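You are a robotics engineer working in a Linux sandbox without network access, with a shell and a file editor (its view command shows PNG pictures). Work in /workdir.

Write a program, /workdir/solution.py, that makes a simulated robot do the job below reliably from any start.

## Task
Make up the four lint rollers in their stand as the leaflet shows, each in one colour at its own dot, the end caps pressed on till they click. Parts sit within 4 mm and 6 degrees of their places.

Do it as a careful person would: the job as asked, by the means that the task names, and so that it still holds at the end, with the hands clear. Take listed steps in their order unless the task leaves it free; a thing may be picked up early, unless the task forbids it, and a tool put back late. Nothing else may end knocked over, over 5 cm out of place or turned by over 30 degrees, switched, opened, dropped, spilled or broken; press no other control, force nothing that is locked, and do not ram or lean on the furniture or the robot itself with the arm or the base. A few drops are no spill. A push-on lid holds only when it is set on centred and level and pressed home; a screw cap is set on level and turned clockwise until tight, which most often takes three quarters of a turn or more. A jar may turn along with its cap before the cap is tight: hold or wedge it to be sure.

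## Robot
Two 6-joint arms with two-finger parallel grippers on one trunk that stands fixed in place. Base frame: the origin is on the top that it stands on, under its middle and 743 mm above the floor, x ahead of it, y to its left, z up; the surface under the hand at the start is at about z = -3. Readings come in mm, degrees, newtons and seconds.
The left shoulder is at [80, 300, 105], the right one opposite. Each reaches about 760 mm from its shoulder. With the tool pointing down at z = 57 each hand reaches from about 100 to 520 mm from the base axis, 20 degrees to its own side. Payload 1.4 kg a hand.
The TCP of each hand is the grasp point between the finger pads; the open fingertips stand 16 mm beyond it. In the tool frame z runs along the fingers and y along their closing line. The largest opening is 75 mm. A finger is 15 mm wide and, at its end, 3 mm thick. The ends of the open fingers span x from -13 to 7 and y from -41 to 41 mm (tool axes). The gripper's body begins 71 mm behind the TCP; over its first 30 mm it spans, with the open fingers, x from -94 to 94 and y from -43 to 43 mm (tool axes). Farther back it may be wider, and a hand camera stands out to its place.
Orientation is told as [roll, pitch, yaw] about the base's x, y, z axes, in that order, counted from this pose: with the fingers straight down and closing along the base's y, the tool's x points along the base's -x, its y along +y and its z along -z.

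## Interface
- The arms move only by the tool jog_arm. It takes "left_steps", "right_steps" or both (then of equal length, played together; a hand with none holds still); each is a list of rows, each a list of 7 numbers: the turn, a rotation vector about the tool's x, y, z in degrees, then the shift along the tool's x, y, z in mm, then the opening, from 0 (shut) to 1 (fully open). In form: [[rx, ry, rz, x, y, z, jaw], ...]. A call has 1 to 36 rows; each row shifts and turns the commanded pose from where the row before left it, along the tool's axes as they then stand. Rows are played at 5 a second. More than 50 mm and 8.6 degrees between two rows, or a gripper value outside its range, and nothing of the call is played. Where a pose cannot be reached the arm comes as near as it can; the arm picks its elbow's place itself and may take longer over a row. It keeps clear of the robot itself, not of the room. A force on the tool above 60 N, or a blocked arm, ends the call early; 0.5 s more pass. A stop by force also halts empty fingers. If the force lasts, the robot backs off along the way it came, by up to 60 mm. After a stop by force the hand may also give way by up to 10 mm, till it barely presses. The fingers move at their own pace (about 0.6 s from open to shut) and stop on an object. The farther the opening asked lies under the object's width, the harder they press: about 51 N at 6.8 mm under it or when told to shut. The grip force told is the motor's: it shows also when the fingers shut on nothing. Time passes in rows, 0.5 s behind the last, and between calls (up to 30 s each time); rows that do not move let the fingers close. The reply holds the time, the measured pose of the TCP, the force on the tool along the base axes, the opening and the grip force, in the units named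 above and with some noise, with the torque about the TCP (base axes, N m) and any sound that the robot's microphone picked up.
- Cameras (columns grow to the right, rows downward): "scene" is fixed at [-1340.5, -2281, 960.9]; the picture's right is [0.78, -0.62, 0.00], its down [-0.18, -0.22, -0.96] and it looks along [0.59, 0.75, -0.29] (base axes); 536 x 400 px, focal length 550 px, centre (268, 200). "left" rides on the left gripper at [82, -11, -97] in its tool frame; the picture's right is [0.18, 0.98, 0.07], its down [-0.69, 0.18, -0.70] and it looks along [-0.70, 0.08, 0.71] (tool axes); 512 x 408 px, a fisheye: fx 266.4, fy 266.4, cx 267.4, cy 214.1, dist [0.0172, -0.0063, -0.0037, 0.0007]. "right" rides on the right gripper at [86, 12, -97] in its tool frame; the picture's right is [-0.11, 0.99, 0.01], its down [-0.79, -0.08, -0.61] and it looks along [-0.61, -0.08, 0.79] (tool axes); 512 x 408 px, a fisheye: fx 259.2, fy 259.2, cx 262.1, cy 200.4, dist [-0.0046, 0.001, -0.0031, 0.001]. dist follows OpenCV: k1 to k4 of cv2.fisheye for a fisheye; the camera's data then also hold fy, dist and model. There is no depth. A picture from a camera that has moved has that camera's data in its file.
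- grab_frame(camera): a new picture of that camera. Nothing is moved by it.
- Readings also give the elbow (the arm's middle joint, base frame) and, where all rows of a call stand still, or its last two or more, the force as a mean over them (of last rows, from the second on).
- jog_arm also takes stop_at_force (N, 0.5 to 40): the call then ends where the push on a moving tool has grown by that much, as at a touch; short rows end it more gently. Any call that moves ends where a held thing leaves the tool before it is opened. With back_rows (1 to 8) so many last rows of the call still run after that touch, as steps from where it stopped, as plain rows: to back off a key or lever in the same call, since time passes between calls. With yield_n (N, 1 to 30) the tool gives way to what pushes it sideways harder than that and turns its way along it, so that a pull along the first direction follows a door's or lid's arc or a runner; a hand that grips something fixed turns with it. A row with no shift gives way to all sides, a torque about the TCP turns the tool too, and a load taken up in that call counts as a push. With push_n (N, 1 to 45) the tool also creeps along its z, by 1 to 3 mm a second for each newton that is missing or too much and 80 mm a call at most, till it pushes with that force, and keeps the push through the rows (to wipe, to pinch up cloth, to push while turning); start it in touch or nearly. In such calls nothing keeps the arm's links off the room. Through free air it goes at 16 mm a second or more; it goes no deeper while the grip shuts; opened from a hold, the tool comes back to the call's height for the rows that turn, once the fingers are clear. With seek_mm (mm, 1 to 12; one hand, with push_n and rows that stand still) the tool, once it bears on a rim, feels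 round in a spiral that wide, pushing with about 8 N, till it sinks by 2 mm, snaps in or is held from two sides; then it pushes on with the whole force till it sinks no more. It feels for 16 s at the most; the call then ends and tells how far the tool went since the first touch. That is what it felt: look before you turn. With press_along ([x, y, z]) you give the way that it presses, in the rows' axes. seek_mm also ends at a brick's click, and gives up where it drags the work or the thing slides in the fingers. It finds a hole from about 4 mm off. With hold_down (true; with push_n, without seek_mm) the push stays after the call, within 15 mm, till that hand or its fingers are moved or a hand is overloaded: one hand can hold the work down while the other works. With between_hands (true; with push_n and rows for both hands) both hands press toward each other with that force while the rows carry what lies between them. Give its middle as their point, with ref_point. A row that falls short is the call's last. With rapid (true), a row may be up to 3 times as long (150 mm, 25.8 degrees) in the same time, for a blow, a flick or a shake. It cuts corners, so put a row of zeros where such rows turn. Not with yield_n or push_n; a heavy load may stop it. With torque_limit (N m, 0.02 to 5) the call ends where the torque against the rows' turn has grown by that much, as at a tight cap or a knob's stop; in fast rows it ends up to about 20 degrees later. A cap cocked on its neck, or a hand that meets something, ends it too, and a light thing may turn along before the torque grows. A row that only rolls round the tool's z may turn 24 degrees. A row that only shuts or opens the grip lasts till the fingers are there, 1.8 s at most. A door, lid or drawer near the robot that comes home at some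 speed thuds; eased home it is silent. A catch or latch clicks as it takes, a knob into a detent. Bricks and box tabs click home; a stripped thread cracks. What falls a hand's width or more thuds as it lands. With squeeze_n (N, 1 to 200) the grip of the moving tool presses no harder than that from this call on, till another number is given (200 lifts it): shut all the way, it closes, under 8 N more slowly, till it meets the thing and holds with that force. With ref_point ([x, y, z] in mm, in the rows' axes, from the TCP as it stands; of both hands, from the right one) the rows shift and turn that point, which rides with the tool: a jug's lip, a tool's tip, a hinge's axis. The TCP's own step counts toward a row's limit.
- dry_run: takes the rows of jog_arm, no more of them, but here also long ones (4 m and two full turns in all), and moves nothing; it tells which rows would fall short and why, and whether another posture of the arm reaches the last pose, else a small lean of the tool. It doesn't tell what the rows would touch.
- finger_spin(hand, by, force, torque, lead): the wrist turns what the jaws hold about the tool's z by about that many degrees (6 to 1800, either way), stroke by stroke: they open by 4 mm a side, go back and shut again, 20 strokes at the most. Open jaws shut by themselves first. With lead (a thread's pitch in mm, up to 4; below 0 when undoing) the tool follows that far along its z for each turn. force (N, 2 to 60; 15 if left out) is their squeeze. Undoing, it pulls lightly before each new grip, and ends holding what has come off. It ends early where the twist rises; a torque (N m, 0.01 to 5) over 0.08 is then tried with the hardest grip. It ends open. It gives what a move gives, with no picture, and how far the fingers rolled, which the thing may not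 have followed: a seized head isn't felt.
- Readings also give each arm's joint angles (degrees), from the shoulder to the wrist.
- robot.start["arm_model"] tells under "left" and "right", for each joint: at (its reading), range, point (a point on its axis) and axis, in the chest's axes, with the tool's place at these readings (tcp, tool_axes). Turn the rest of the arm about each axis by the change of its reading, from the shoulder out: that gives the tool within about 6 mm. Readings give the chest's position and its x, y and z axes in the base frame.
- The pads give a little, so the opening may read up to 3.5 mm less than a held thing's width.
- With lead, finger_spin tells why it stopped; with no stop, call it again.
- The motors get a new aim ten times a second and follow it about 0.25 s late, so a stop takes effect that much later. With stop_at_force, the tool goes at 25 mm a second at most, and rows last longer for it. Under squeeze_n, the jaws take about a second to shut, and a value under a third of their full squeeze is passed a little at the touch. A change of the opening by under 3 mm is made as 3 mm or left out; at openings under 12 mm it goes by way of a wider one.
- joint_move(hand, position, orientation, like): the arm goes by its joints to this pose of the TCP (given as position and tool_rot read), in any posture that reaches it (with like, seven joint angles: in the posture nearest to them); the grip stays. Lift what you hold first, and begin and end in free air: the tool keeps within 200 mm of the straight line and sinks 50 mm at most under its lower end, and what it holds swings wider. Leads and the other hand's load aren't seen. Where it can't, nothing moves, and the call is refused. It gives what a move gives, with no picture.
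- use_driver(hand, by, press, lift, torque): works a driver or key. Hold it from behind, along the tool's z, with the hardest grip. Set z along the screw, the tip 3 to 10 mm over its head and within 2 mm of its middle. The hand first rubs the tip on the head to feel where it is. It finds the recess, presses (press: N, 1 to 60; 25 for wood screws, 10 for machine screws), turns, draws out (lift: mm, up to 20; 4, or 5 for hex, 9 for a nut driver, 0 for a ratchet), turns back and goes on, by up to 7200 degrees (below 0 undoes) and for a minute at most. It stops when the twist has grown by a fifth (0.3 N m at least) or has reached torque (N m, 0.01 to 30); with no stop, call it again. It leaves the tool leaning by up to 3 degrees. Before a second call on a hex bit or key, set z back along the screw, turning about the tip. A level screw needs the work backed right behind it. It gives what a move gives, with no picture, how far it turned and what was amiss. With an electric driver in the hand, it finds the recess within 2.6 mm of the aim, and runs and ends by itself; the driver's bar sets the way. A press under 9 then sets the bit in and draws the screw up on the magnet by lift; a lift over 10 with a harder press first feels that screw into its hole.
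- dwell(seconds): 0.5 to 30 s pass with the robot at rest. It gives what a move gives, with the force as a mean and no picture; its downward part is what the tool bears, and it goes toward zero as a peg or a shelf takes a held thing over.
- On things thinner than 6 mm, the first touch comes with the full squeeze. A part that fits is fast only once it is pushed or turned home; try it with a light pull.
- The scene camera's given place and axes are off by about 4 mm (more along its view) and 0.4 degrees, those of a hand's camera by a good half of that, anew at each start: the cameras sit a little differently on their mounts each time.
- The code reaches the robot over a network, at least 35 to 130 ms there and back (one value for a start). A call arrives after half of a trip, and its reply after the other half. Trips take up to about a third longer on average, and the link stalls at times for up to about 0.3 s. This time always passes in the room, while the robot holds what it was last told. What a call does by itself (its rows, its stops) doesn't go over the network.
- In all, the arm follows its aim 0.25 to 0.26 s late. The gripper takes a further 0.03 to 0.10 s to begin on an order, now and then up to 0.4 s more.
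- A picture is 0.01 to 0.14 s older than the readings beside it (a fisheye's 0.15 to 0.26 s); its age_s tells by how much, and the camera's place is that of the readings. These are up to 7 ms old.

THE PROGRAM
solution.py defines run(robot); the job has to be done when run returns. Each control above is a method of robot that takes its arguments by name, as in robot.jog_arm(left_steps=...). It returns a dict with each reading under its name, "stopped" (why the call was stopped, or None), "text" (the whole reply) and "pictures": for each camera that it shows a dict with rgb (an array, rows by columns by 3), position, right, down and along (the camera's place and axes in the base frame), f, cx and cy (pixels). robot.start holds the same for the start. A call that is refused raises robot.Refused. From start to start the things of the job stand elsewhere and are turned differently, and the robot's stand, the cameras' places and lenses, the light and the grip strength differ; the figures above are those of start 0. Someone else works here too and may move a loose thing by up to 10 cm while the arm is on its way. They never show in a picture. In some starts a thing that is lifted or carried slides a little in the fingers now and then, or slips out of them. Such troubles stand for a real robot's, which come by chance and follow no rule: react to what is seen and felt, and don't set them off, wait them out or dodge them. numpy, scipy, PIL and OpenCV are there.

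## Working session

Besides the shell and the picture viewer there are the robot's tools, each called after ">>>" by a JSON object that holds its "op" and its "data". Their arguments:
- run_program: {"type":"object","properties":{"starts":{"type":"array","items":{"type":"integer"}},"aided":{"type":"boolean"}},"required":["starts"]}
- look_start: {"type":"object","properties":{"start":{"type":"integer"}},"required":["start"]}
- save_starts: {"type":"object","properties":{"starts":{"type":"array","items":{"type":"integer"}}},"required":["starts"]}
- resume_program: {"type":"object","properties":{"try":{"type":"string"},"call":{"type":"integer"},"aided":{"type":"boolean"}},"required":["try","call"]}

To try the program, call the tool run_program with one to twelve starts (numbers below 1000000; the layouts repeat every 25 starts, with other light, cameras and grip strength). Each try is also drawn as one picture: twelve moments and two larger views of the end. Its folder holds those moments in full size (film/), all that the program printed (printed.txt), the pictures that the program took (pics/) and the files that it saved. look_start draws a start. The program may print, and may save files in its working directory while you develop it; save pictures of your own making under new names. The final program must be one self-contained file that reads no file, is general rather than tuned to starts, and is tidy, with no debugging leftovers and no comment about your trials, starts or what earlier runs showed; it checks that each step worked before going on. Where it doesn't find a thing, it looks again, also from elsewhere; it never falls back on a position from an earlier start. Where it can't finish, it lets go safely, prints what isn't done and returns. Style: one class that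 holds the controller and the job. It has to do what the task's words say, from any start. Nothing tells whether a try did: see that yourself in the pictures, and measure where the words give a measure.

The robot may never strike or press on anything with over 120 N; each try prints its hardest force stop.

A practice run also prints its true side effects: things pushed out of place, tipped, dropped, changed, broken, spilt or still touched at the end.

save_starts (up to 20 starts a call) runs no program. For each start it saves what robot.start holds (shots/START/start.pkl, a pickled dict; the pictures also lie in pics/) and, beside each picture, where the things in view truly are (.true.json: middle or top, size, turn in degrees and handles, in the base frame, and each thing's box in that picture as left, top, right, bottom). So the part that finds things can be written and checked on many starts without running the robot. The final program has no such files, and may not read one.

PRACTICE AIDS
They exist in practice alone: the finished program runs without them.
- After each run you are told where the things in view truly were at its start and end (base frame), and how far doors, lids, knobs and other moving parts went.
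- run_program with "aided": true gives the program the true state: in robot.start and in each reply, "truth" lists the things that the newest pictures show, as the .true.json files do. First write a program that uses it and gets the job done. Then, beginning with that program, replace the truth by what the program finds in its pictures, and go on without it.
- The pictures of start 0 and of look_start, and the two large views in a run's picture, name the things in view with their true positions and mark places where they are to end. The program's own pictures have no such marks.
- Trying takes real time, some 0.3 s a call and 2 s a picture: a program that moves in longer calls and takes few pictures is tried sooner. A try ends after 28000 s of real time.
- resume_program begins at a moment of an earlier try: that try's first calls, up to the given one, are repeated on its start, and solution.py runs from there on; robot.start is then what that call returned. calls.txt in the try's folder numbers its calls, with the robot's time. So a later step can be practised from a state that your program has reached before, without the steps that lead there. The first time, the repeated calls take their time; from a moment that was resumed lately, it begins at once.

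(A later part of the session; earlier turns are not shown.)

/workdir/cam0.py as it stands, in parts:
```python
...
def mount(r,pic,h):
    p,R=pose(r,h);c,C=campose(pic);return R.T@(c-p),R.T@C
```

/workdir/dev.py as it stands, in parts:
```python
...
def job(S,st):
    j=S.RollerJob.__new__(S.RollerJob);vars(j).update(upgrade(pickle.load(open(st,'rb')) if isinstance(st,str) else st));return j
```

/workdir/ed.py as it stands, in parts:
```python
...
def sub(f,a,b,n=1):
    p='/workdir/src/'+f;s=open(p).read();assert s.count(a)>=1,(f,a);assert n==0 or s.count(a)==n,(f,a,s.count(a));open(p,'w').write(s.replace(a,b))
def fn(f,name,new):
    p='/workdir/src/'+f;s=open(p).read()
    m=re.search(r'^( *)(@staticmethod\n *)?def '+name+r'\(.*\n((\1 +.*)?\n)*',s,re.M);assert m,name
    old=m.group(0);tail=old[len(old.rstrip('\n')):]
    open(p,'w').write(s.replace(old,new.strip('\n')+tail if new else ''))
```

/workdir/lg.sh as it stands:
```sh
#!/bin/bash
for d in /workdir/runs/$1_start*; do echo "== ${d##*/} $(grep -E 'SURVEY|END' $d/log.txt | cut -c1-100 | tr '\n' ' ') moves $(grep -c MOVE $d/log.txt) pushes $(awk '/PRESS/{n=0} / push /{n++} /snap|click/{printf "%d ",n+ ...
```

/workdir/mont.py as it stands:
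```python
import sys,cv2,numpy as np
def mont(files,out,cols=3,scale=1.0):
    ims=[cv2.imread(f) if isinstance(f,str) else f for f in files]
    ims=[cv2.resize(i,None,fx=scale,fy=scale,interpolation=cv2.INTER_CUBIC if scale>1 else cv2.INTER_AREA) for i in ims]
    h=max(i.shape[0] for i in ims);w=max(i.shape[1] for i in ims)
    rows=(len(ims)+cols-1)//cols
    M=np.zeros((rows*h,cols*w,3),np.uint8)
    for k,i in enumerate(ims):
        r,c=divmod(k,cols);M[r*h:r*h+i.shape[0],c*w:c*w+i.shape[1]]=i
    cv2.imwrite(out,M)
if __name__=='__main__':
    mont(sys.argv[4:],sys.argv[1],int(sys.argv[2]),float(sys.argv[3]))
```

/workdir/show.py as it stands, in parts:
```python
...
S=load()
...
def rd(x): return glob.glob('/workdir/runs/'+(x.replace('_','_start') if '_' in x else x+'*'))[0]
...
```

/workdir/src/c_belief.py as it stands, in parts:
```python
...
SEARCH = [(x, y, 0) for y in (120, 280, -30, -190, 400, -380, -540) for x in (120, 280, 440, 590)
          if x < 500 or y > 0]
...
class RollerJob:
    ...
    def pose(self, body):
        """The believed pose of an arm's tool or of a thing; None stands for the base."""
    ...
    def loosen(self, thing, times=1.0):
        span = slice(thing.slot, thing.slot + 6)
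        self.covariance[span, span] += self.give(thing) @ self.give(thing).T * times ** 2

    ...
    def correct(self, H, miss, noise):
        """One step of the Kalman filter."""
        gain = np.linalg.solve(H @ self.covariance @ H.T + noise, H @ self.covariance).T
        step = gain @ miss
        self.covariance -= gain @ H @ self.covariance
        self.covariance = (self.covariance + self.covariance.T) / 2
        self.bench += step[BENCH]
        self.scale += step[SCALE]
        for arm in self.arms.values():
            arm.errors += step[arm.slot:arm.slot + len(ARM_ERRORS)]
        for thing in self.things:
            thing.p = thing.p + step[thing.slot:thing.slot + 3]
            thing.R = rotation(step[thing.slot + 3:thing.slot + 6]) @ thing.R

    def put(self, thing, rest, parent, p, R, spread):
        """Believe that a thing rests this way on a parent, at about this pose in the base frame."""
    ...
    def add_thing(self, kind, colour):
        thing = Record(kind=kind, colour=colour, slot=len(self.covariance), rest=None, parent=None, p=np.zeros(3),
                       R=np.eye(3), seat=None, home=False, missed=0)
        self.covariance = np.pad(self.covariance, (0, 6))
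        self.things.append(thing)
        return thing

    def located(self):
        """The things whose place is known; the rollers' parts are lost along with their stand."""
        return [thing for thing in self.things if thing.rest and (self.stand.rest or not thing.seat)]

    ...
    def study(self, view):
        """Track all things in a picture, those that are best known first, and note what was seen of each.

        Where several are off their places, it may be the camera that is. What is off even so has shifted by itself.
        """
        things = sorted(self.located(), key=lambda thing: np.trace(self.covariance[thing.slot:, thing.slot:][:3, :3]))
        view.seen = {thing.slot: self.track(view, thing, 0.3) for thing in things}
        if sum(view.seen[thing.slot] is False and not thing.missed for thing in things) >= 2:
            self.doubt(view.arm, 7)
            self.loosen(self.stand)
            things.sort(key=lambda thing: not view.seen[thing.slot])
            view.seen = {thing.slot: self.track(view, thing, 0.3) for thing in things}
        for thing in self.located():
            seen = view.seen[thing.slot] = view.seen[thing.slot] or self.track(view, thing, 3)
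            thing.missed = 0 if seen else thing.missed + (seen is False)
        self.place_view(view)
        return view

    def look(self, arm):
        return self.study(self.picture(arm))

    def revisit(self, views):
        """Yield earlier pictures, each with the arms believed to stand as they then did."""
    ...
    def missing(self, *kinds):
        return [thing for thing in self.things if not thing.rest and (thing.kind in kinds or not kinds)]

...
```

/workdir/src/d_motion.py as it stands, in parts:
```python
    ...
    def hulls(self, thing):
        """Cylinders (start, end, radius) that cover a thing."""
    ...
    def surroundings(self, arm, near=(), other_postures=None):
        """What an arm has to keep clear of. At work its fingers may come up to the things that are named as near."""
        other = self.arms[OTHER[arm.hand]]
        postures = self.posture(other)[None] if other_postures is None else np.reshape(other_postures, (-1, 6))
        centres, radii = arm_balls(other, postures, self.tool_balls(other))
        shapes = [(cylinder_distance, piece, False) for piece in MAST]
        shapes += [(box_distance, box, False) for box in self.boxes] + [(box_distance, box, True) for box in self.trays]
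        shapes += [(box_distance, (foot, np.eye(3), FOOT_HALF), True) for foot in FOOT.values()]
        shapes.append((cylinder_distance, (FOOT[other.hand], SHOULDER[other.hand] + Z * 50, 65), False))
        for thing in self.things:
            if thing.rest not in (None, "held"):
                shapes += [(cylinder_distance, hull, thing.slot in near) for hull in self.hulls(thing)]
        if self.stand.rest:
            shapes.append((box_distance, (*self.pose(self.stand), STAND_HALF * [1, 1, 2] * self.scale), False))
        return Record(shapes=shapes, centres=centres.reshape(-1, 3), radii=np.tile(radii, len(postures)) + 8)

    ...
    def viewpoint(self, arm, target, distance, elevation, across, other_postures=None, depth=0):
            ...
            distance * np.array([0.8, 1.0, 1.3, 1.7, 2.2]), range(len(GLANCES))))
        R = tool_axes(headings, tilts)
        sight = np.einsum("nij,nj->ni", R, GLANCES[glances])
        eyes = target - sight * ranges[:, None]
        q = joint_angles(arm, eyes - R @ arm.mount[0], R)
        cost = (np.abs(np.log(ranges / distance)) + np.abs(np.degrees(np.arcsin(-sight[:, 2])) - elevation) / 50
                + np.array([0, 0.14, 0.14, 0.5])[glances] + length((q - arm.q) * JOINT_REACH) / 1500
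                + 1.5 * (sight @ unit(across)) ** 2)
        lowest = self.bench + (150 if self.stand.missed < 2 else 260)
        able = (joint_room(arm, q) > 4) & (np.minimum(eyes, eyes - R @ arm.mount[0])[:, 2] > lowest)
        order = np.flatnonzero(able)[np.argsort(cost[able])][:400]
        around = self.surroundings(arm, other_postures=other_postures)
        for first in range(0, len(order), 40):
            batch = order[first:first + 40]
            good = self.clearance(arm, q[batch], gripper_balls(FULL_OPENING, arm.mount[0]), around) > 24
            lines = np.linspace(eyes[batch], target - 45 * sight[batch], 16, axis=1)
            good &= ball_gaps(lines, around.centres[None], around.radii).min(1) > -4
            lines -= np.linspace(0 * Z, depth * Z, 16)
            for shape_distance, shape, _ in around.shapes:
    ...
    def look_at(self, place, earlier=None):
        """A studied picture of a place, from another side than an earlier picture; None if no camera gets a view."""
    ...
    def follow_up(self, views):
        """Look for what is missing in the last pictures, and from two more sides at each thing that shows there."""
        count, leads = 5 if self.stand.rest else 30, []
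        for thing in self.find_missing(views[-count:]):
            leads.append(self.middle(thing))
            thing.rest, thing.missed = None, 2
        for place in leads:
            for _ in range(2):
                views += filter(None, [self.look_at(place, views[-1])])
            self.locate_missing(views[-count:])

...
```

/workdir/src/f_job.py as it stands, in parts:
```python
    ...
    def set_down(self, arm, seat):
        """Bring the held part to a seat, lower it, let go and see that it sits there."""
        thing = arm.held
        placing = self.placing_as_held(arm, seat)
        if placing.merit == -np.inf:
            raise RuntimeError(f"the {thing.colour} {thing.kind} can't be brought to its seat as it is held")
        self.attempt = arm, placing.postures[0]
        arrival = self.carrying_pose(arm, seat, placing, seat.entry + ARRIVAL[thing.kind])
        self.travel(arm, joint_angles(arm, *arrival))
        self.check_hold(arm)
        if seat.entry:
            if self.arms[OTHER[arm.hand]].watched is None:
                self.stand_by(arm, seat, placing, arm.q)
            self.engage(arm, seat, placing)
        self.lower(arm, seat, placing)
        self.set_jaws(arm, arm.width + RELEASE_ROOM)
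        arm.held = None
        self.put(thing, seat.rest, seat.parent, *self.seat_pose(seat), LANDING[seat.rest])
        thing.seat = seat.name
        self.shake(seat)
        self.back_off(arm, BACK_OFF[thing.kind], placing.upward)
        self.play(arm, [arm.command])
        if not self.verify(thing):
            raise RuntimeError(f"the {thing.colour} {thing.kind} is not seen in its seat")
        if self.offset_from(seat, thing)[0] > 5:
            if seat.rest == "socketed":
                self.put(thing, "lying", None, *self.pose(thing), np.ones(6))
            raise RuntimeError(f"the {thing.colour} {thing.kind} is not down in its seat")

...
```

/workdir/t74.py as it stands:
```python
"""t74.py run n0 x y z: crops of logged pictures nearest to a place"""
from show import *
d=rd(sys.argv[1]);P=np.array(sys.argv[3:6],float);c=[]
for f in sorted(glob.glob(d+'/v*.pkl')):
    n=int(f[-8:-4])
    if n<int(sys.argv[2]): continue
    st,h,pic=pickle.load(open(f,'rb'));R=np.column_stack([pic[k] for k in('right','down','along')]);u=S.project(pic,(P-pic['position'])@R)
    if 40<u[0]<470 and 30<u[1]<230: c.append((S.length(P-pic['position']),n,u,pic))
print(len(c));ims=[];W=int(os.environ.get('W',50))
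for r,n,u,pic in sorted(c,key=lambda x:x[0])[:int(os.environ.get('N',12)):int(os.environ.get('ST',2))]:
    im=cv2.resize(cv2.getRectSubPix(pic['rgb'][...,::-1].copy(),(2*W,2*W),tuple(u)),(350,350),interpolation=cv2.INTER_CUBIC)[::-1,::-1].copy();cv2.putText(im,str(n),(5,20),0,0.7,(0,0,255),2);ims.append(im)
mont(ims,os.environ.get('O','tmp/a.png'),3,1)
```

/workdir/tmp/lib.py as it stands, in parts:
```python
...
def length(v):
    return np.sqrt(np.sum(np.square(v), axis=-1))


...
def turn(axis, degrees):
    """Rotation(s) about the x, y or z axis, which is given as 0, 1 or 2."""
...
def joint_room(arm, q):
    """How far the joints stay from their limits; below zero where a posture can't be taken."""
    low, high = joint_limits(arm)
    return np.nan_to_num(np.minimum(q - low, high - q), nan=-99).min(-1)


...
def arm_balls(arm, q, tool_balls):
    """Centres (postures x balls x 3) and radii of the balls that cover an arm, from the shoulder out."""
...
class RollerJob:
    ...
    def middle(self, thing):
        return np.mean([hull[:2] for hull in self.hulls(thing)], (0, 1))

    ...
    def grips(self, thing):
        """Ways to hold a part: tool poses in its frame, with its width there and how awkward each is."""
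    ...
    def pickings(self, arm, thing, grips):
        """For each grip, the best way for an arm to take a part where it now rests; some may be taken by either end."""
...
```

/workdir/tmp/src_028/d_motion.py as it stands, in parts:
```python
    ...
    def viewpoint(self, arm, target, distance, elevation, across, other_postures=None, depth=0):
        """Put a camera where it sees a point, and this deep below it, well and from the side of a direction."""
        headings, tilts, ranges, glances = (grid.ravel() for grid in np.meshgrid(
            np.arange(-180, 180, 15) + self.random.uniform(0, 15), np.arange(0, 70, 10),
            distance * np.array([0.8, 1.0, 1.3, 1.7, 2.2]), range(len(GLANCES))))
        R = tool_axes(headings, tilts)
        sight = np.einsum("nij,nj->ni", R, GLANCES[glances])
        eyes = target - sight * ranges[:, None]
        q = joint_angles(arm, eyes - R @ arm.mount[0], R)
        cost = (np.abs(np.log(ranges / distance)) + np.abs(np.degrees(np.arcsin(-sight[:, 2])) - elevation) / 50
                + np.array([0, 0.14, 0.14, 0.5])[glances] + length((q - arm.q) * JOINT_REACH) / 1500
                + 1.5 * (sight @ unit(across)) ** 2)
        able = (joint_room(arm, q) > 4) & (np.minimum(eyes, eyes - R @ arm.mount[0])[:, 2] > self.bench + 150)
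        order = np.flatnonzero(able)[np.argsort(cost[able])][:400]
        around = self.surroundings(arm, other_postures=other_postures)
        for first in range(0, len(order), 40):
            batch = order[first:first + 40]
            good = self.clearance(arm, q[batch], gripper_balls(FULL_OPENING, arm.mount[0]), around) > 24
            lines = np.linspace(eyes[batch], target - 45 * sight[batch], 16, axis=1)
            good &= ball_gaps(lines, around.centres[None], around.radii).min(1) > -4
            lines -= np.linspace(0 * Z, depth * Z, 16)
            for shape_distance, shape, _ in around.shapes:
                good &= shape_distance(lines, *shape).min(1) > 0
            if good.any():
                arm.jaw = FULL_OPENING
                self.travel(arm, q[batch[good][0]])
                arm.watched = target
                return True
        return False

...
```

>>> {"op": "run_program", "data": {"starts": [14,15,18,19]}}

```text
start 14: the program ran to its end; ended at 10082 s after 5891 calls; force stops 0; side effects: none; picture: runs/029_start14/film.png
truly, at the start (base frame, mm): roller stand middle [251.0, -141.0, 19.0], turned -89.0 degrees; orange roller handle middle [387.0, -437.0, 23.0], turned -82.0 degrees; orange guard ring middle [357.0, -256.0, 3.0], turned 167.0 degrees; roller core middle [250.0, 225.0, 48.0], turned 146.0 degrees; sticky refill middle [462.0, 190.0, 48.0], turned -105.0 degrees; blue roller handle middle [372.0, -332.0, 23.0], turned -82.0 degrees; blue guard ring middle [360.0, -88.0, 3.0], turned -71.0 degrees; roller core middle [163.0, 162.0, 48.0], turned -156.0 degrees; sticky refill middle [318.0, 90.0, 48.0], turned 163.0 degrees; green roller handle middle [394.0, -487.0, 23.0], turned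 -82.0 degrees; green guard ring middle [374.0, 214.0, 3.0], turned 61.0 degrees; roller core middle [553.0, 114.0, 48.0], turned 141.0 degrees; sticky refill middle [380.0, -17.0, 48.0], turned -99.0 degrees; red roller handle middle [385.0, -395.0, 23.0], turned -89.0 degrees; red guard ring middle [111.0, 67.0, 3.0], turned -119.0 degrees; roller core middle [136.0, -30.0, 48.0], turned 28.0 degrees
truly, at the end (base frame, mm): roller stand middle [251.0, -141.0, 19.0], turned -89.0 degrees; orange roller handle middle [256.0, -23.0, 114.0], turned -59.0 degrees; orange guard ring middle [255.0, -23.0, 104.0], turned -65.0 degrees; roller core middle [256.0, -23.0, 159.0], turned 148.0 degrees; sticky refill middle [259.0, -179.0, 159.0], turned -164.0 degrees; blue roller handle middle [258.0, -101.0, 114.0], turned -85.0 degrees; blue guard ring middle [257.0, -101.0, 104.0], turned -161.0 degrees; roller core middle [262.0, -257.0, 159.0], turned 137.0 degrees; sticky refill middle [331.0, -375.0, 29.0], turned -149.0 degrees; green roller handle middle [260.0, -180.0, 114.0], turned -88.0 degrees; green guard ring middle [259.0, -180.0, 104.0], turned 58.0 degrees; roller core middle [258.0, -101.0, 159.0], turned 82.0 degrees; sticky refill middle [370.0, -135.0, 22.0], turned 36.0 degrees; red roller handle middle [262.0, -258.0, 114.0], turned -6.0 degrees; red guard ring middle [262.0, -257.0, 104.0], turned 117.0 degrees; roller core middle [259.0, -179.0, 159.0], turned -33.0 degrees
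Setback: the orange ring has slipped out of the fingers
Setback: the blue ring has slipped out of the fingers
Setback: the grey refill has slipped out of the fingers
Setback: the grey refill has slipped out of the fingers
Setback: not found: grey refill
Setback: not found: grey refill
Setback: not found: grey refill
Setback: not found: grey refill
Setback: not found: grey refill
Setback: not found: grey refill
Setback: not found: grey refill
Setback: not found: grey refill
Setback: not found: grey refill
Setback: not found: grey refill
Setback: not found: grey refill
Setback: not found: grey refill
Setback: not found: grey refill
Setback: not found: grey refill
Setback: not found: grey refill
Setback: not found: grey refill
Setback: not found: grey refill
Setback: not found: grey refill
Setback: not found: grey refill
Setback: not found: grey refill
Setback: not found: grey refill
Setback: not found: grey refill
Setback: not found: grey refill
Setback: not found: grey refill
Setback: not found: grey refill
Setback: not found: grey refill
Setback: not found: grey refill
Setback: not found: grey refill
Setback: not found: grey refill
Setback: not found: grey refill
Setback: not found: grey refill
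Setback: the left arm was held up on its way
EXC KeyError(None)

start 15: the program ran to its end; ended at 3966 s after 2650 calls; force stops 0; side effects: roller core3 on the floor; picture: runs/029_start15/film.png
truly, at the start (base frame, mm): roller stand middle [211.0, -145.0, 11.0], turned 94.0 degrees; orange roller handle middle [352.0, -452.0, 15.0], turned -90.0 degrees; orange guard ring middle [348.0, -274.0, -4.0], turned -95.0 degrees; roller core middle [166.0, 59.0, 39.0], turned 176.0 degrees; sticky refill middle [221.0, 234.0, 39.0], turned 126.0 degrees; blue roller handle middle [352.0, -353.0, 15.0], turned -90.0 degrees; blue guard ring middle [360.0, -94.0, -4.0], turned -106.0 degrees; roller core middle [369.0, 291.0, 39.0], turned 19.0 degrees; sticky refill middle [398.0, 110.0, 39.0], turned 74.0 degrees; green roller handle middle [352.0, -501.0, 15.0], turned -90.0 degrees; green guard ring middle [308.0, 135.0, -4.0], turned 94.0 degrees; roller core middle [467.0, 76.0, 39.0], turned -43.0 degrees; sticky refill middle [535.0, 192.0, 39.0], turned 126.0 degrees; red roller handle middle [352.0, -403.0, 15.0], turned -90.0 degrees; red guard ring middle [337.0, -173.0, -4.0], turned -67.0 degrees; roller core middle [314.0, 280.0, 39.0], turned 106.0 degrees
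truly, at the end (base frame, mm): roller stand middle [211.0, -145.0, 11.0], turned 94.0 degrees; orange roller handle middle [211.0, -257.0, 102.0], turned -22.0 degrees; orange guard ring middle [212.0, -257.0, 93.0], turned -66.0 degrees; roller core middle [170.0, 50.0, 39.0], turned 173.0 degrees; sticky refill middle [221.0, 234.0, 39.0], turned 126.0 degrees; blue roller handle middle [206.0, -183.0, 102.0], turned -61.0 degrees; blue guard ring middle [206.0, -183.0, 93.0], turned -62.0 degrees; roller core middle [371.0, 292.0, 39.0], turned 21.0 degrees; sticky refill middle [398.0, 110.0, 39.0], turned 74.0 degrees; roller core middle [211.0, -257.0, 145.0], turned -63.0 degrees; sticky refill middle [535.0, 192.0, 39.0], turned 126.0 degrees; roller core middle [46.0, 560.0, -731.0], turned -115.0 degrees; sticky refill middle [136.0, 146.0, 39.0], turned 117.0 degrees; orange end cap middle [431.0, -134.0, -1.0], turned 85.0 degrees; blue end cap middle [415.0, -261.0, -1.0], turned 57.0 degrees; green end cap middle [443.0, -198.0, -1.0], turned 83.0 degrees
Setback: the orange handle has slipped out of the fingers
Setback: the red handle has slipped out of the fingers
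Setback: the green handle has slipped out of the fingers
Setback: the hand does not get to the green handle
Setback: the fingers did not close on the green handle
Setback: the orange ring has slipped out of the fingers
Setback: the fingers did not close on the green handle
Setback: the blue ring is not where it was
Setback: the blue ring has slipped out of the fingers
Setback: the red ring has slipped out of the fingers
Setback: the grey core has slipped out of the fingers
Setback: the grey core does not go on
Setback: the grey core does not go on
Setback: the grey core does not go on
Setback: the grey core does not go on
Setback: the grey core has slipped out of the fingers
Setback: the grey core does not go on
Setback: not found: black stand
Setback: not found: black stand, grey core
Setback: not found: black stand
Setback: not found: black stand
Setback: not found: black stand
Setback: not found: black stand
Setback: not found: black stand
Setback: not found: black stand
Setback: not found: black stand
Setback: not found: black stand
Setback: not found: black stand
Setback: not found: black stand
Setback: not found: black stand
Setback: not found: black stand
Setback: not found: black stand
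Setback: not found: black stand
Setback: not found: black stand
Setback: not found: black stand
Setback: not found: black stand
Setback: not found: black stand
Setback: not found: black stand
Setback: not found: black stand
Setback: not found: black stand
Setback: not found: black stand
Stopped: not found: black stand
Not done: no handle at red, orange, green, blue; no ring at red, orange, green, blue; no core at red, orange, green, blue; no refill at red, orange, green, blue; no cap at red, orange, green, blue

start 18: the program ran to its end; ended at 1755 s after 1295 calls; force stops 0; side effects: none; picture: runs/029_start18/film.png
truly, at the start (base frame, mm): roller stand middle [198.0, -112.0, 16.0], turned -96.0 degrees; orange roller handle middle [309.0, -459.0, 21.0], turned -95.0 degrees; orange guard ring middle [352.0, -233.0, 1.0], turned -100.0 degrees; roller core middle [313.0, 177.0, 46.0], turned 56.0 degrees; sticky refill middle [426.0, -5.0, 46.0], turned 31.0 degrees; blue roller handle middle [319.0, -354.0, 21.0], turned -95.0 degrees; blue guard ring middle [345.0, -72.0, 1.0], turned -74.0 degrees; roller core middle [112.0, 64.0, 46.0], turned 157.0 degrees; sticky refill middle [458.0, 201.0, 46.0], turned -91.0 degrees; green roller handle middle [305.0, -511.0, 21.0], turned -95.0 degrees; green guard ring middle [355.0, 95.0, 1.0], turned -97.0 degrees; roller core middle [239.0, 180.0, 46.0], turned 88.0 degrees; sticky refill middle [406.0, 242.0, 46.0], turned -100.0 degrees; red roller handle middle [314.0, -406.0, 21.0], turned -95.0 degrees; red guard ring middle [362.0, -164.0, 1.0], turned -104.0 degrees; roller core middle [146.0, 245.0, 46.0], turned 126.0 degrees
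truly, at the end (base frame, mm): roller stand middle [198.0, -112.0, 16.0], turned -96.0 degrees; orange roller handle middle [218.0, 5.0, 112.0], turned -37.0 degrees; orange guard ring middle [218.0, 6.0, 103.0], turned -56.0 degrees; roller core middle [314.0, 176.0, 46.0], turned 51.0 degrees; sticky refill middle [426.0, -5.0, 46.0], turned 31.0 degrees; blue roller handle middle [210.0, -73.0, 112.0], turned -57.0 degrees; blue guard ring middle [210.0, -73.0, 103.0], turned -119.0 degrees; roller core middle [112.0, 64.0, 46.0], turned 157.0 degrees; sticky refill middle [458.0, 201.0, 46.0], turned -91.0 degrees; green roller handle middle [201.0, -151.0, 112.0], turned -35.0 degrees; green guard ring middle [201.0, -151.0, 103.0], turned 164.0 degrees; roller core middle [193.0, -229.0, 158.0], turned 83.0 degrees; sticky refill middle [406.0, 242.0, 46.0], turned -100.0 degrees; red roller handle middle [193.0, -230.0, 112.0], turned -48.0 degrees; red guard ring middle [194.0, -230.0, 103.0], turned -126.0 degrees; roller core middle [146.0, 245.0, 46.0], turned 126.0 degrees
Setback: the blue handle has slipped out of the fingers
Setback: the green ring is not where it was
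Setback: the orange ring has slipped out of the fingers
Setback: the green ring has slipped out of the fingers
Setback: the grey core does not go on
Setback: not found: black stand
Setback: not found: black stand
Setback: not found: black stand
Setback: not found: black stand
Setback: not found: black stand
Setback: not found: black stand
Setback: not found: black stand
Setback: not found: black stand
Setback: not found: black stand
Setback: not found: black stand
Setback: not found: black stand
Setback: not found: black stand
Setback: not found: black stand
Setback: not found: black stand
Setback: not found: black stand
Setback: not found: black stand
Setback: not found: black stand
Setback: not found: black stand
Setback: not found: black stand
Setback: not found: black stand
Setback: not found: black stand
Setback: not found: black stand
Setback: not found: black stand
Setback: not found: black stand
Setback: not found: black stand
Setback: not found: black stand
Setback: not found: black stand
Setback: not found: black stand
Setback: not found: black stand
Setback: not found: black stand
Setback: not found: black stand
Setback: not found: black stand
Setback: not found: black stand
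Setback: not found: black stand
Setback: not found: black stand
Setback: not found: black stand
Stopped: not found: black stand
Not done: no handle at red, orange, green, blue; no ring at red, orange, green, blue; no core at red, orange, green, blue; no refill at red, orange, green, blue; no cap at red, orange, green, blue

start 19: the program ran to its end; ended at 1269 s after 854 calls; force stops 0; side effects: none; picture: runs/029_start19/film.png
truly, at the start (base frame, mm): roller stand middle [213.0, -155.0, 19.0], turned -92.0 degrees; orange roller handle middle [311.0, -486.0, 23.0], turned -92.0 degrees; orange guard ring middle [311.0, -270.0, 4.0], turned 46.0 degrees; roller core middle [118.0, 3.0, 48.0], turned -91.0 degrees; sticky refill middle [364.0, 272.0, 48.0], turned 35.0 degrees; blue roller handle middle [314.0, -385.0, 23.0], turned -92.0 degrees; blue guard ring middle [194.0, 151.0, 4.0], turned -34.0 degrees; roller core middle [288.0, 68.0, 48.0], turned 3.0 degrees; sticky refill middle [387.0, 19.0, 48.0], turned -13.0 degrees; green roller handle middle [309.0, -539.0, 23.0], turned -92.0 degrees; green guard ring middle [143.0, 73.0, 4.0], turned -165.0 degrees; roller core middle [273.0, 262.0, 48.0], turned -73.0 degrees; sticky refill middle [23.0, 107.0, 48.0], turned 176.0 degrees; red roller handle middle [313.0, -437.0, 23.0], turned -92.0 degrees; red guard ring middle [296.0, -193.0, 4.0], turned -89.0 degrees; roller core middle [583.0, 141.0, 48.0], turned 131.0 degrees
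truly, at the end (base frame, mm): roller stand middle [213.0, -155.0, 19.0], turned -92.0 degrees; orange roller handle middle [225.0, -40.0, 112.0], turned -102.0 degrees; orange guard ring middle [226.0, -41.0, 103.0], turned 76.0 degrees; roller core middle [216.0, -270.0, 157.0], turned 164.0 degrees; sticky refill middle [364.0, 272.0, 48.0], turned 35.0 degrees; blue roller handle middle [223.0, -117.0, 112.0], turned -47.0 degrees; blue guard ring middle [222.0, -117.0, 103.0], turned -28.0 degrees; roller core middle [355.0, -197.0, 16.0], turned -80.0 degrees; sticky refill middle [387.0, 19.0, 48.0], turned -13.0 degrees; green roller handle middle [219.0, -193.0, 112.0], turned -118.0 degrees; green guard ring middle [220.0, -193.0, 103.0], turned 90.0 degrees; roller core middle [219.0, -193.0, 157.0], turned -130.0 degrees; sticky refill middle [23.0, 107.0, 48.0], turned 176.0 degrees; red roller handle middle [217.0, -270.0, 112.0], turned -52.0 degrees; red guard ring middle [217.0, -270.0, 103.0], turned -66.0 degrees; roller core middle [225.0, -41.0, 157.0], turned -150.0 degrees
Setback: the green handle has slipped out of the fingers
Setback: the orange handle has slipped out of the fingers
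Setback: the orange handle is not where it was
Setback: the orange handle is not where it was
Setback: the blue handle is not where it was
Setback: the orange ring is not where it was
Setback: the orange ring has slipped out of the fingers
Setback: the blue ring has slipped out of the fingers
Setback: the red ring has slipped out of the fingers
Setback: the grey core has slipped out of the fingers
Setback: the grey core has slipped out of the fingers
Setback: the blue cap has slipped out of the fingers
Setback: neither arm can bring the grey core to its place
Setback: neither arm can bring the grey core to its place
Setback: neither arm can bring the grey core to its place
Setback: neither arm can bring the grey core to its place
Setback: neither arm can bring the grey core to its place
Setback: neither arm can bring the grey core to its place
Setback: neither arm can bring the grey core to its place
Setback: neither arm can bring the grey core to its place
Setback: neither arm can bring the grey core to its place
Setback: neither arm can bring the grey core to its place
Setback: neither arm can bring the grey core to its place
Setback: neither arm can bring the grey core to its place
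Setback: neither arm can bring the grey core to its place
Setback: neither arm can bring the grey core to its place
Setback: neither arm can bring the grey core to its place
Setback: neither arm can bring the grey core to its place
Setback: neither arm can bring the grey core to its place
Setback: neither arm can bring the grey core to its place
Setback: neither arm can bring the grey core to its place
Setback: neither arm can bring the grey core to its place
Setback: neither arm can bring the grey core to its place
Setback: neither arm can bring the grey core to its place
Setback: neither arm can bring the grey core to its place
Setback: neither arm can bring the grey core to its place
Setback: neither arm can bring the grey core to its place
Setback: neither arm can bring the grey core to its place
Setback: neither arm can bring the grey core to its place
Setback: neither arm can bring the grey core to its place
Setback: neither arm can bring the grey core to its place
Stopped: neither arm can bring the grey core to its place
Not done: no core at blue; no refill at red, orange, green, blue; no cap at red, orange, green, blue
```

```bash
cd /workdir; ./lg.sh 029 34 | cut -c1-150; df -h /workdir | tail -1; du -sh runs
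```

```text
== 029_start14 79 SURVEY bench -0.7 scale 0.979 missing [] 5891 END real=9830  moves 18 pushes 
317 DROP oring [ 233. -111.  348.]
338 FOUND ('oring', 'standing', ([127., -75.,   5.]), ([-0., -0.,  1.]))
394 DROP bring [ 354. -104.   26.]
688 DROP grefill0 [377. -56. 133.]
702 FOUND ('grefill0', 'lying', ([ 362., -146.,   23.]), ([-0.56,  0.83,  0.02]))
720 DROP grefill1 [ 258. -223.  369.]
1413 FOUND ('grefill1', None)
1821 FOUND ('grefill1', None)
3424 FOUND ('grefill1', None)
3762   !! jog_arm right hand out of reach: row 5 (row 5: the arm would meet the other arm; short by 5.0 mm and 1.0 degrees)
3870 FOUND ('grefill1', None)
4015   !! jog_arm left hand out of reach: row 14 (row 14: the arm would meet the other arm; short by 4.0 mm and 0.0 degrees)
5875   !! jog_arm left hand out of reach: row 23 (row 23: the arm would meet the robot's body; short by 31.0 mm and 6.0 degrees)
KeyError: None
== 029_start15 77 SURVEY bench -6.2 scale 0.929 missing [] 2650 END real=4158  moves 29 pushes 
87 DROP ohandle [ 344. -458.   51.]
101 FOUND ('ohandle', 'lying', ([ 330., -457.,   24.]), ([ 1.  , -0.02, -0.  ]))
252 DROP rhandle [ 303. -408.   26.]
267 FOUND ('rhandle', 'lying', ([ 331., -409.,   25.]), ([ 1.  , -0.01,  0.  ]))
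315 DROP ghandle [ 385. -375.  153.]
330 FOUND ('ghandle', 'lying', ([ 420., -356.,   21.]), ([ 0.5 ,  0.86, -0.05]))
346 SETBACK the hand does not get to the green handle ['pick_up']
361 SETBACK the fingers did not close on the green handle ['pick_up']
377 DROP oring [ 397. -222.  103.]
391 FOUND ('oring', 'standing', ([ 383., -230.,    5.]), ([-0.,  0.,  1.]))
409 SETBACK the fingers did not close on the green handle ['pick_up']
562 SETBACK the blue ring is not where it was ['pick_up']
576 FOUND ('bring', 'standing', ([300., -61.,   5.]), ([0., 0., 1.]))
593 DROP bring [ 261. -205.  306.]
610 FOUND ('bring', 'standing', ([ 361., -225.,    5.]), ([-0., -0.,  1.]))
659 DROP rring [ 328. -172.   41.]
718 DROP gcore1 [464.  69.  74.]
808 SETBACK the grey core does not go on ['set_down', 'engage']
864 SETBACK the grey core does not go on ['set_down', 'engage']
918 SETBACK the grey core does not go on ['set_down', 'engage']
974 SETBACK the grey core does not go on ['set_down', 'engage']
999 DROP gcore0 [317. 267. 131.]
1065 FOUND ('gcore0', None)
1077 FOUND ('gcore0', None)
1107 FOUND ('gcore0', 'standing', ([234., 200.,  47.]), ([0., 0., 1.]))
1150 SETBACK the grey core does not go on ['set_down', 'engage']
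1313 FOUND ('bstand', None) ('gcore0', 'lying', ([182.,  76.,  14.]), ([ 0.52,  0.85, -0.01]))
== 029_start18 78 SURVEY bench -0.4 scale 0.981 missing [] 1295 END real=2005  moves 17 pushes 
279 DROP bhandle [ 262. -359.   58.]
295 FOUND ('bhandle', 'lying', ([ 291., -361.,   26.]), ([ 0.99, -0.13, -0.  ]))
379 SETBACK the green ring is not where it was ['pick_up']
393 FOUND ('gring', 'standing', ([438.,  63.,   5.]), ([0., 0., 1.]))
446 DROP oring [307. -47. 314.]
463 FOUND ('oring', 'standing', ([300., -61.,   5.]), ([0., 0., 1.]))
515 DROP gring [434.  67.  28.]
669 SETBACK the grey core does not go on ['set_down', 'engage']
802 FOUND ('bstand', None) ('gcore0', None)
814 FOUND ('bstand', None) ('gcore0', None)
826 FOUND ('bstand', None) ('gcore0', 'standing', ([314., 167.,  49.]), ([-0., -0.,  1.]))
== 029_start19 78 SURVEY bench -0.4 scale 0.958 missing [] 854 END real=1459  moves 26 pushes 
130 DROP ghandle [ 304. -515.  110.]
146 FOUND ('ghandle', 'lying', ([ 334., -510.,   24.]), ([ 1.  , -0.04,  0.04]))
272 DROP ohandle [ 428. -222.  222.]
287 FOUND ('ohandle', 'lying', ([ 374., -360.,   10.]), ([ 0.28, -0.96, -0.09]))
292 SETBACK the orange handle is not where it was ['pick_up']
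298 SETBACK the orange handle is not where it was ['pick_up']
348 SETBACK the blue handle is not where it was ['pick_up']
388 SETBACK the orange ring is not where it was ['pick_up']
406 DROP oring [ 307. -270.   30.]
469 DROP bring [183. 147.  31.]
537 DROP rring [253. 144. 211.]
552 FOUND ('rring', 'standing', ([252., 223.,   5.]), ([-0., -0.,  1.]))
714 DROP gcore3 [ 264. -209.  318.]
772 DROP gcore1 [572. 151. 132.]
786 FOUND ('gcore1', 'lying', ([621., 212.,  17.]), ([ 0.62,  0.78, -0.02]))
843 DROP bcap [ 369. -247.   45.]
/dev/vda        252G   14G   68G  17% /
12G	runs
```

```bash
cd /workdir && grep -E "MOVE|SETB|look|placed|FOUND" runs/029_start18/log.txt | awk '$1>=625 && $1<=720' | cut -c1-130; cat why.py
```

```text
630   look left seen 8 missed
633   look left seen 8 missed
638   look left seen 8 missed ('| held', True) [67.58  1.44 56.51] [-0.75 -0.02 -0.66]
642   look left seen 4 missed ('| held', True) [67.48  1.41 56.56] [-0.75 -0.02 -0.66]
646   look left seen 4 missed ('| held', True) [67.5   1.41 56.56] [-0.75 -0.02 -0.66]
647   look right seen 0 missed ('| held', None) [67.5   1.41 56.56] [-0.75 -0.02 -0.66]
651   look left seen 4 missed ('| held', True) [67.52  1.43 56.58] [-0.76 -0.02 -0.66]
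653   look left seen 4 missed ('| held', True) [67.52  1.43 56.59] [-0.76 -0.02 -0.66]
654   look right seen 0 missed ('| held', None) [67.52  1.43 56.59] [-0.76 -0.02 -0.66]
658   look left seen 4 missed ('| held', True) [67.44  1.37 56.61] [-0.75 -0.01 -0.66]
660   look left seen 4 missed ('| held', True) [67.44  1.36 56.61] [-0.75 -0.01 -0.66]
661   look right seen 0 missed ('| held', None) [67.44  1.36 56.61] [-0.75 -0.01 -0.66]
665   look left seen 4 missed ('| held', True) [67.43  1.35 56.62] [-0.75 -0.01 -0.66]
667   look left seen 4 missed ('| held', True) [67.43  1.35 56.63] [-0.75 -0.01 -0.66]
668   look right seen 0 missed ('| held', None) [67.43  1.35 56.63] [-0.75 -0.01 -0.66]
669 SETBACK the grey core does not go on ['carry_out', 'carry_out', 'set_down', 'engage']
673   look left seen 8 missed ('| held', True) [67.62  1.45 56.38] [-0.76 -0.02 -0.65]
678   look left seen 8 missed
679   look right seen 0 missed
682   look right seen 8 missed
685   look right seen 6 missed
688   look right seen 5 missed
691   look right seen 6 missed
694   look right seen 4 missed gcore0
697   look right seen 6 missed
700   look right seen 8 missed
703   look right seen 5 missed
706   look right seen 9 missed
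709   look right seen 7 missed gcore0
712   look right seen 5 missed
715   look right seen 8 missed gcore0
718   look right seen 8 missed
"""why.py run:n : each fit in a picture"""
from show import *
for d,n in items(sys.argv[1:]):
    j,v=at(d,n);old=j.fit_outline;o=[]
    def f(view,t,s):
        r=old(view,t,s)
        if r and r.share>0.25: o.append('%s%s(%s) %.2f/%.2f/%d S%.0f'%(t.colour[0],t.kind,t.seat[1][0] if t.seat else t.rest[0],r.support,r.share,r.count,j.surprise(*r.measurement)))
        return r
    j.fit_outline=f;P={t.slot:j.pose(t) for t in j.located()};e=v.arm.errors.copy();j.study(v);print(n,v.arm.hand,v.p.round(),v.arm.q.round(),'; '.join(o))
    print('   moved',*['%s%s %s %.1f'%(t.colour[0],t.kind,(j.pose(t)[0]-P[t.slot][0]).round(1),S.angle_between(j.pose(t)[1][:,2],P[t.slot][1][:,2])) for t in j.located() if S.length(j.pose(t)[0]-P[t.slot][0])>1],'play',v.arm.errors[S.PLAY],'off',v.arm.errors[S.OFFSET],'mount',v.arm.errors[S.MOUNT])
```

```bash
cd /workdir && K=1.2 TOP=0 C=3 OMP_NUM_THREADS=1 python show.py 029_18:646 647 661 682 685 688
```

```text
(no output)
```

View /workdir/tmp/a.png

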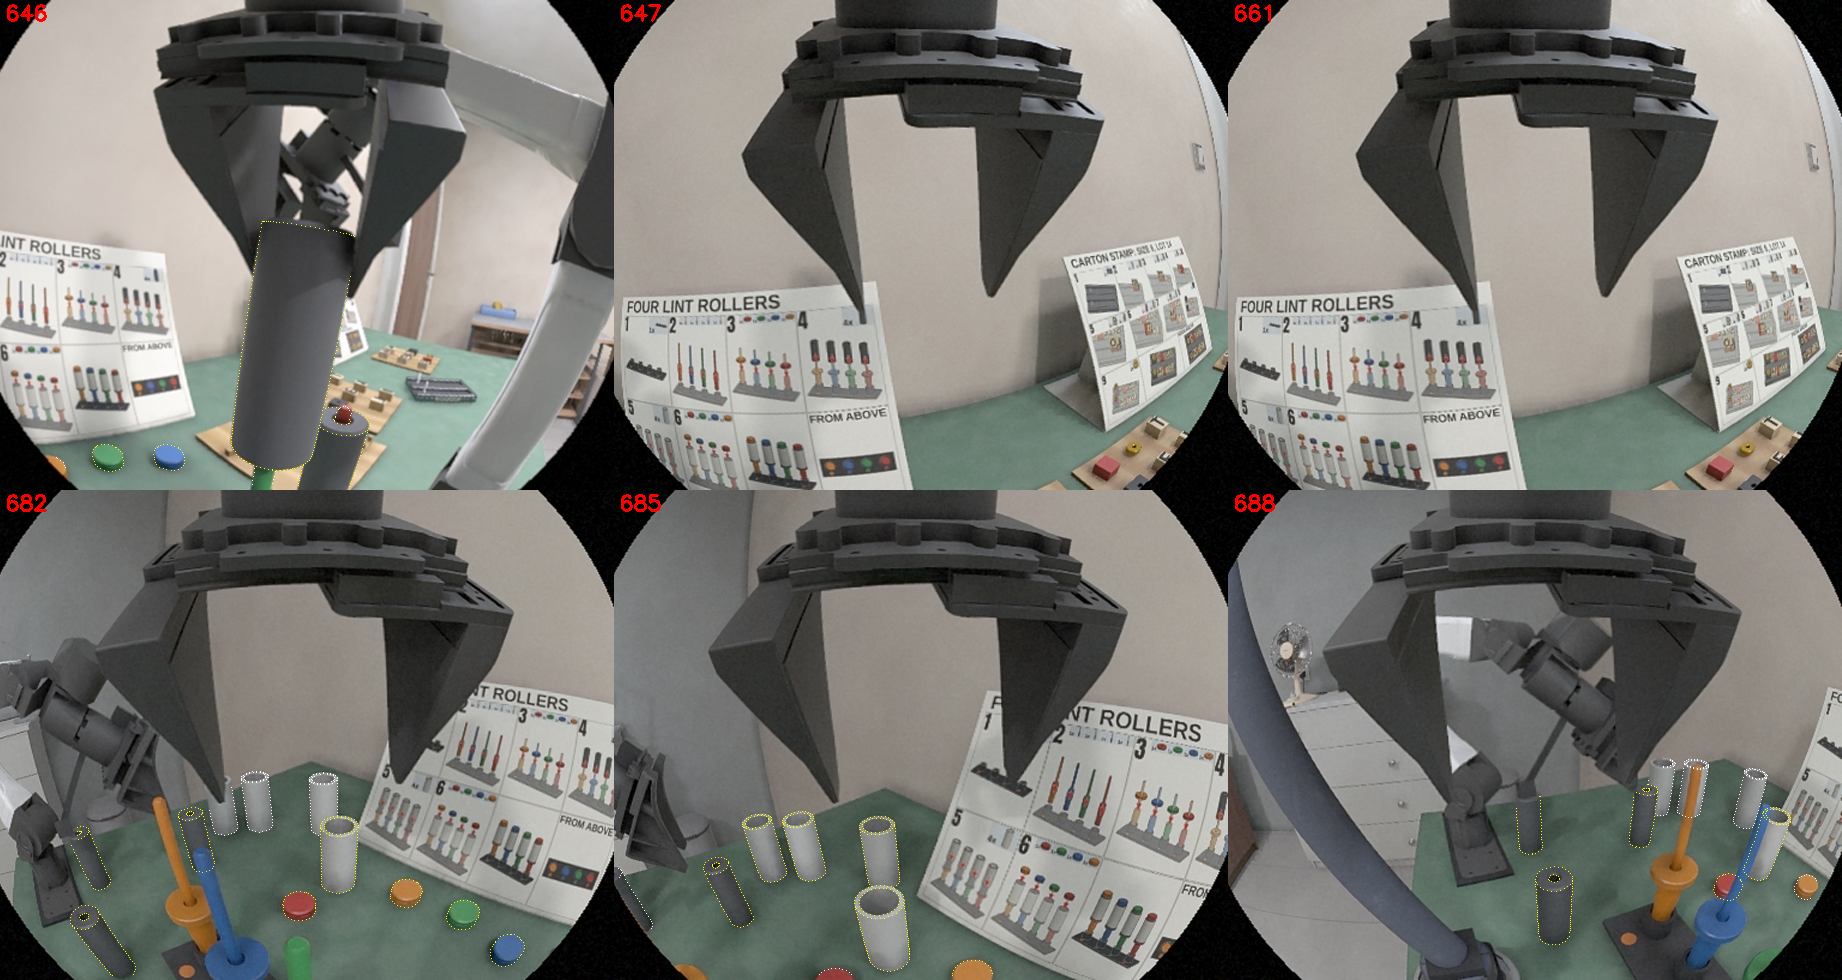

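```bash
cd /workdir && cat > t82.py <<'E'
from show import *
d=rd(sys.argv[1]);j=job(S,sorted(glob.glob(d+'/c*.pkl'))[-1])
t=[x for x in j.things if x.kind==sys.argv[2] and not x.seat][0];print(t.rest,j.middle(t),t.R[:,2],[(x.kind,x.p.round()) for x in j.located() if not x.seat and S.length(x.p-t.p)<200],[(b[0].round(),b[2]) for b in j.boxes])
g=j.grips(t);lean=np.degrees(np.arctan2(g.R[:,0,2],-g.R[:,2,2]))
for a in j.arms.values():
    P=j.pickings(a,t,g);print(a.hand,[(int(lean[i]),int(g.p[i,2]),round(float(p.merit),1)) for i,p in enumerate(P) if p.merit>-99])
    old=j.clearance;rec=[]
    def cl(arm,q,b,around,w=False):
        r=old(arm,q,b,around,w);rec.append((q,r,b,around));return r
    j.clearance=cl;j.pickings(a,t,g);j.clearance=old
    for q,r,b,ar in rec:
        m=r.reshape(-1,5).min(1)
        for k in np.argsort(-m)[:3]:
            i=k*5+r[k*5:k*5+5].argmin();c,ra=S.arm_balls(a,q[i][None],b)
            o=[((dd(c[0],*sh)-ra)[2:].min(),(dd(c[0],*sh)-ra)[2:].argmin()+2,sh[0].round()) for dd,sh,n in ar.shapes if not n];print('  ',m[k].round(1),i%5,q[i].round(),min(o,key=lambda o:o[0]))
E
OMP_NUM_THREADS=1 timeout 300 python t82.py 029_19 core | sed 's/array//g;s/np.float64//g;s/np.int64//g'; N=6 ST=1 W=70 OMP_NUM_THREADS=1 python t74.py 029_19 775 355 -197 16
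```

```text
lying [ 223.   -265.64   47.73] [ 0.02 -0.02  1.  ] [('stand', ([ 207., -153.,    1.])), ('core', ([ 222., -265.,   -0.])), ('cap', ([305., -85.,   0.])), ('cap', ([ 371., -244.,    0.]))] [(([ 587., -798.,  119.]), ([ 60., 118., 175.])), (([ 603., -168.,  119.]), ([ 60., 220., 175.])), (([813., -16., 119.]), ([ 60., 684., 175.]))]
left []
   -19.9 0 [-80.  51. -40.  42. -32. -35.] ((-19.88086293108926), (18), ([ 213., -268.,  110.]))
   -20.5 3 [-61.  61. -54.  51.  61.  52.] ((-20.459156352752252), (49), ([ 215., -191.,  110.]))
   -20.6 3 [-60.  55. -41.  36.  67.  45.] ((-20.564549622045245), (49), ([ 215., -191.,  110.]))
right []
   -6.1 3 [-23. -19.  47.  70. -20.  73.] ((-6.071780509987878), (27), ([ 213., -268.,  110.]))
   -6.4 4 [-21. -15.  43.  73. -19.  65.] ((-6.402633846686236), (45), ([ 214., -268.,  100.]))
   -6.4 1 [-27. -19.  39.  79. -19.  69.] ((-6.40395831734774), (41), ([ 214., -268.,  100.]))
3
```

```bash
cd /workdir && cat > e1.py <<'E'
from ed import *
fn('d_motion.py','search','''
    def lose(self, thing):
        """Note that a thing is no longer where it was; the rollers' parts keep their places on a lost stand."""
        thing.last_place = self.middle(thing) * [1, 1, 0]
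        thing.rest = thing.seat = None

    def recheck(self, thing):
        """Look again for a thing that was missed. The stand and what it carries count as lost only if plainly gone."""
        fixed, view = bool(thing.seat) or thing is self.stand, None
        thing.missed = 1 if fixed else 3
        for _ in range(4 if fixed else 1):
            view = self.look_at(self.middle(thing) + Z * 60 * (thing is self.stand), view)
            if not thing.missed:
                return
            if thing is self.stand and thing.missed == 2:
                self.loosen(thing, 6)
        if thing.missed >= 3:
            self.lose(thing)
        thing.missed = 0

    def search(self, earlier=()):
        """Find the things that have gone missing: where they were, round about there, and all over the bench."""
        for thing in self.located():
            if thing.missed >= 2 and (self.stand.rest or not thing.seat):
                self.recheck(thing)
        places = [thing.last_place + turn(2, 137.5 * k) @ X * 60 * np.sqrt(k)
                  for k in range(7) for thing in self.missing() if thing.last_place is not None]
        views = list(earlier)
        for place in places + [np.array(spot, float) for spot in 2 * SEARCH]:
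            if not self.missing():
                return
            views += filter(None, [self.look_at(place)])
            self.follow_up(views)
        if self.missing():
            raise RuntimeError("not found: " + ", ".join(f"{thing.colour} {thing.kind}" for thing in self.missing()))
''')
sub('c_belief.py','seat=None, home=False, missed=0)','seat=None, home=False, missed=0, last_place=None)')
sub('d_motion.py','''            leads.append(self.middle(thing))
            thing.rest, thing.missed = None, 2
''','''            leads.append(self.middle(thing))
            thing.rest = None
''')
sub('d_motion.py','''        lowest = self.bench + (150 if self.stand.missed < 2 else 260)
        able = (joint_room(arm, q) > 4) & (np.minimum(eyes, eyes - R @ arm.mount[0])[:, 2] > lowest)
''','''        able = (joint_room(arm, q) > 4) & (np.minimum(eyes, eyes - R @ arm.mount[0])[:, 2] > self.bench + 150)
''')
sub('d_motion.py','''        for thing in self.things:
            if thing.rest not in (None, "held"):
                shapes += [(cylinder_distance, hull, thing.slot in near) for hull in self.hulls(thing)]
''','''        doubt = 0 if self.stand.rest and not self.stand.missed else 25
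        for thing in self.things:
            if thing.rest not in (None, "held"):
                shapes += [(cylinder_distance, (start, end, radius + doubt * bool(thing.seat)), thing.slot in near)
                           for start, end, radius in self.hulls(thing)]
''')
sub('f_job.py','''            arm.held = None
            self.put(thing, "lying", None, self.pose(thing)[0] * [1, 1, 0], np.eye(3), np.ones(6))
            thing.missed = 2
''','''            self.lose(thing)
            arm.held = None
''')
sub('c_belief.py','''            self.loosen(self.stand)
            things.sort''','''            if self.stand.rest:
                self.loosen(self.stand)
            things.sort''')
sub('c_belief.py','''            thing.missed = 0 if seen else thing.missed + (seen is False)
        self.place_view''','''            thing.missed = 0 if seen else thing.missed + (seen is False)
        for thing in self.located()[::-1]:
            carried = [view.seen[other.slot] for other in self.located() if other.parent is thing]
            if True in carried:
                view.seen[thing.slot], thing.missed = True, 0
            elif False in carried and view.seen[thing.slot] is None:
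                thing.missed += 1
        self.place_view''')
E
python e1.py; grep -n "stand.missed" src/*
```

```text
src/d_motion.py:38:        doubt = 0 if self.stand.rest and not self.stand.missed else 25
src/d_motion.py:205:                self.stand.missed = 2
src/f_job.py:127:                    self.stand.missed = 2
```

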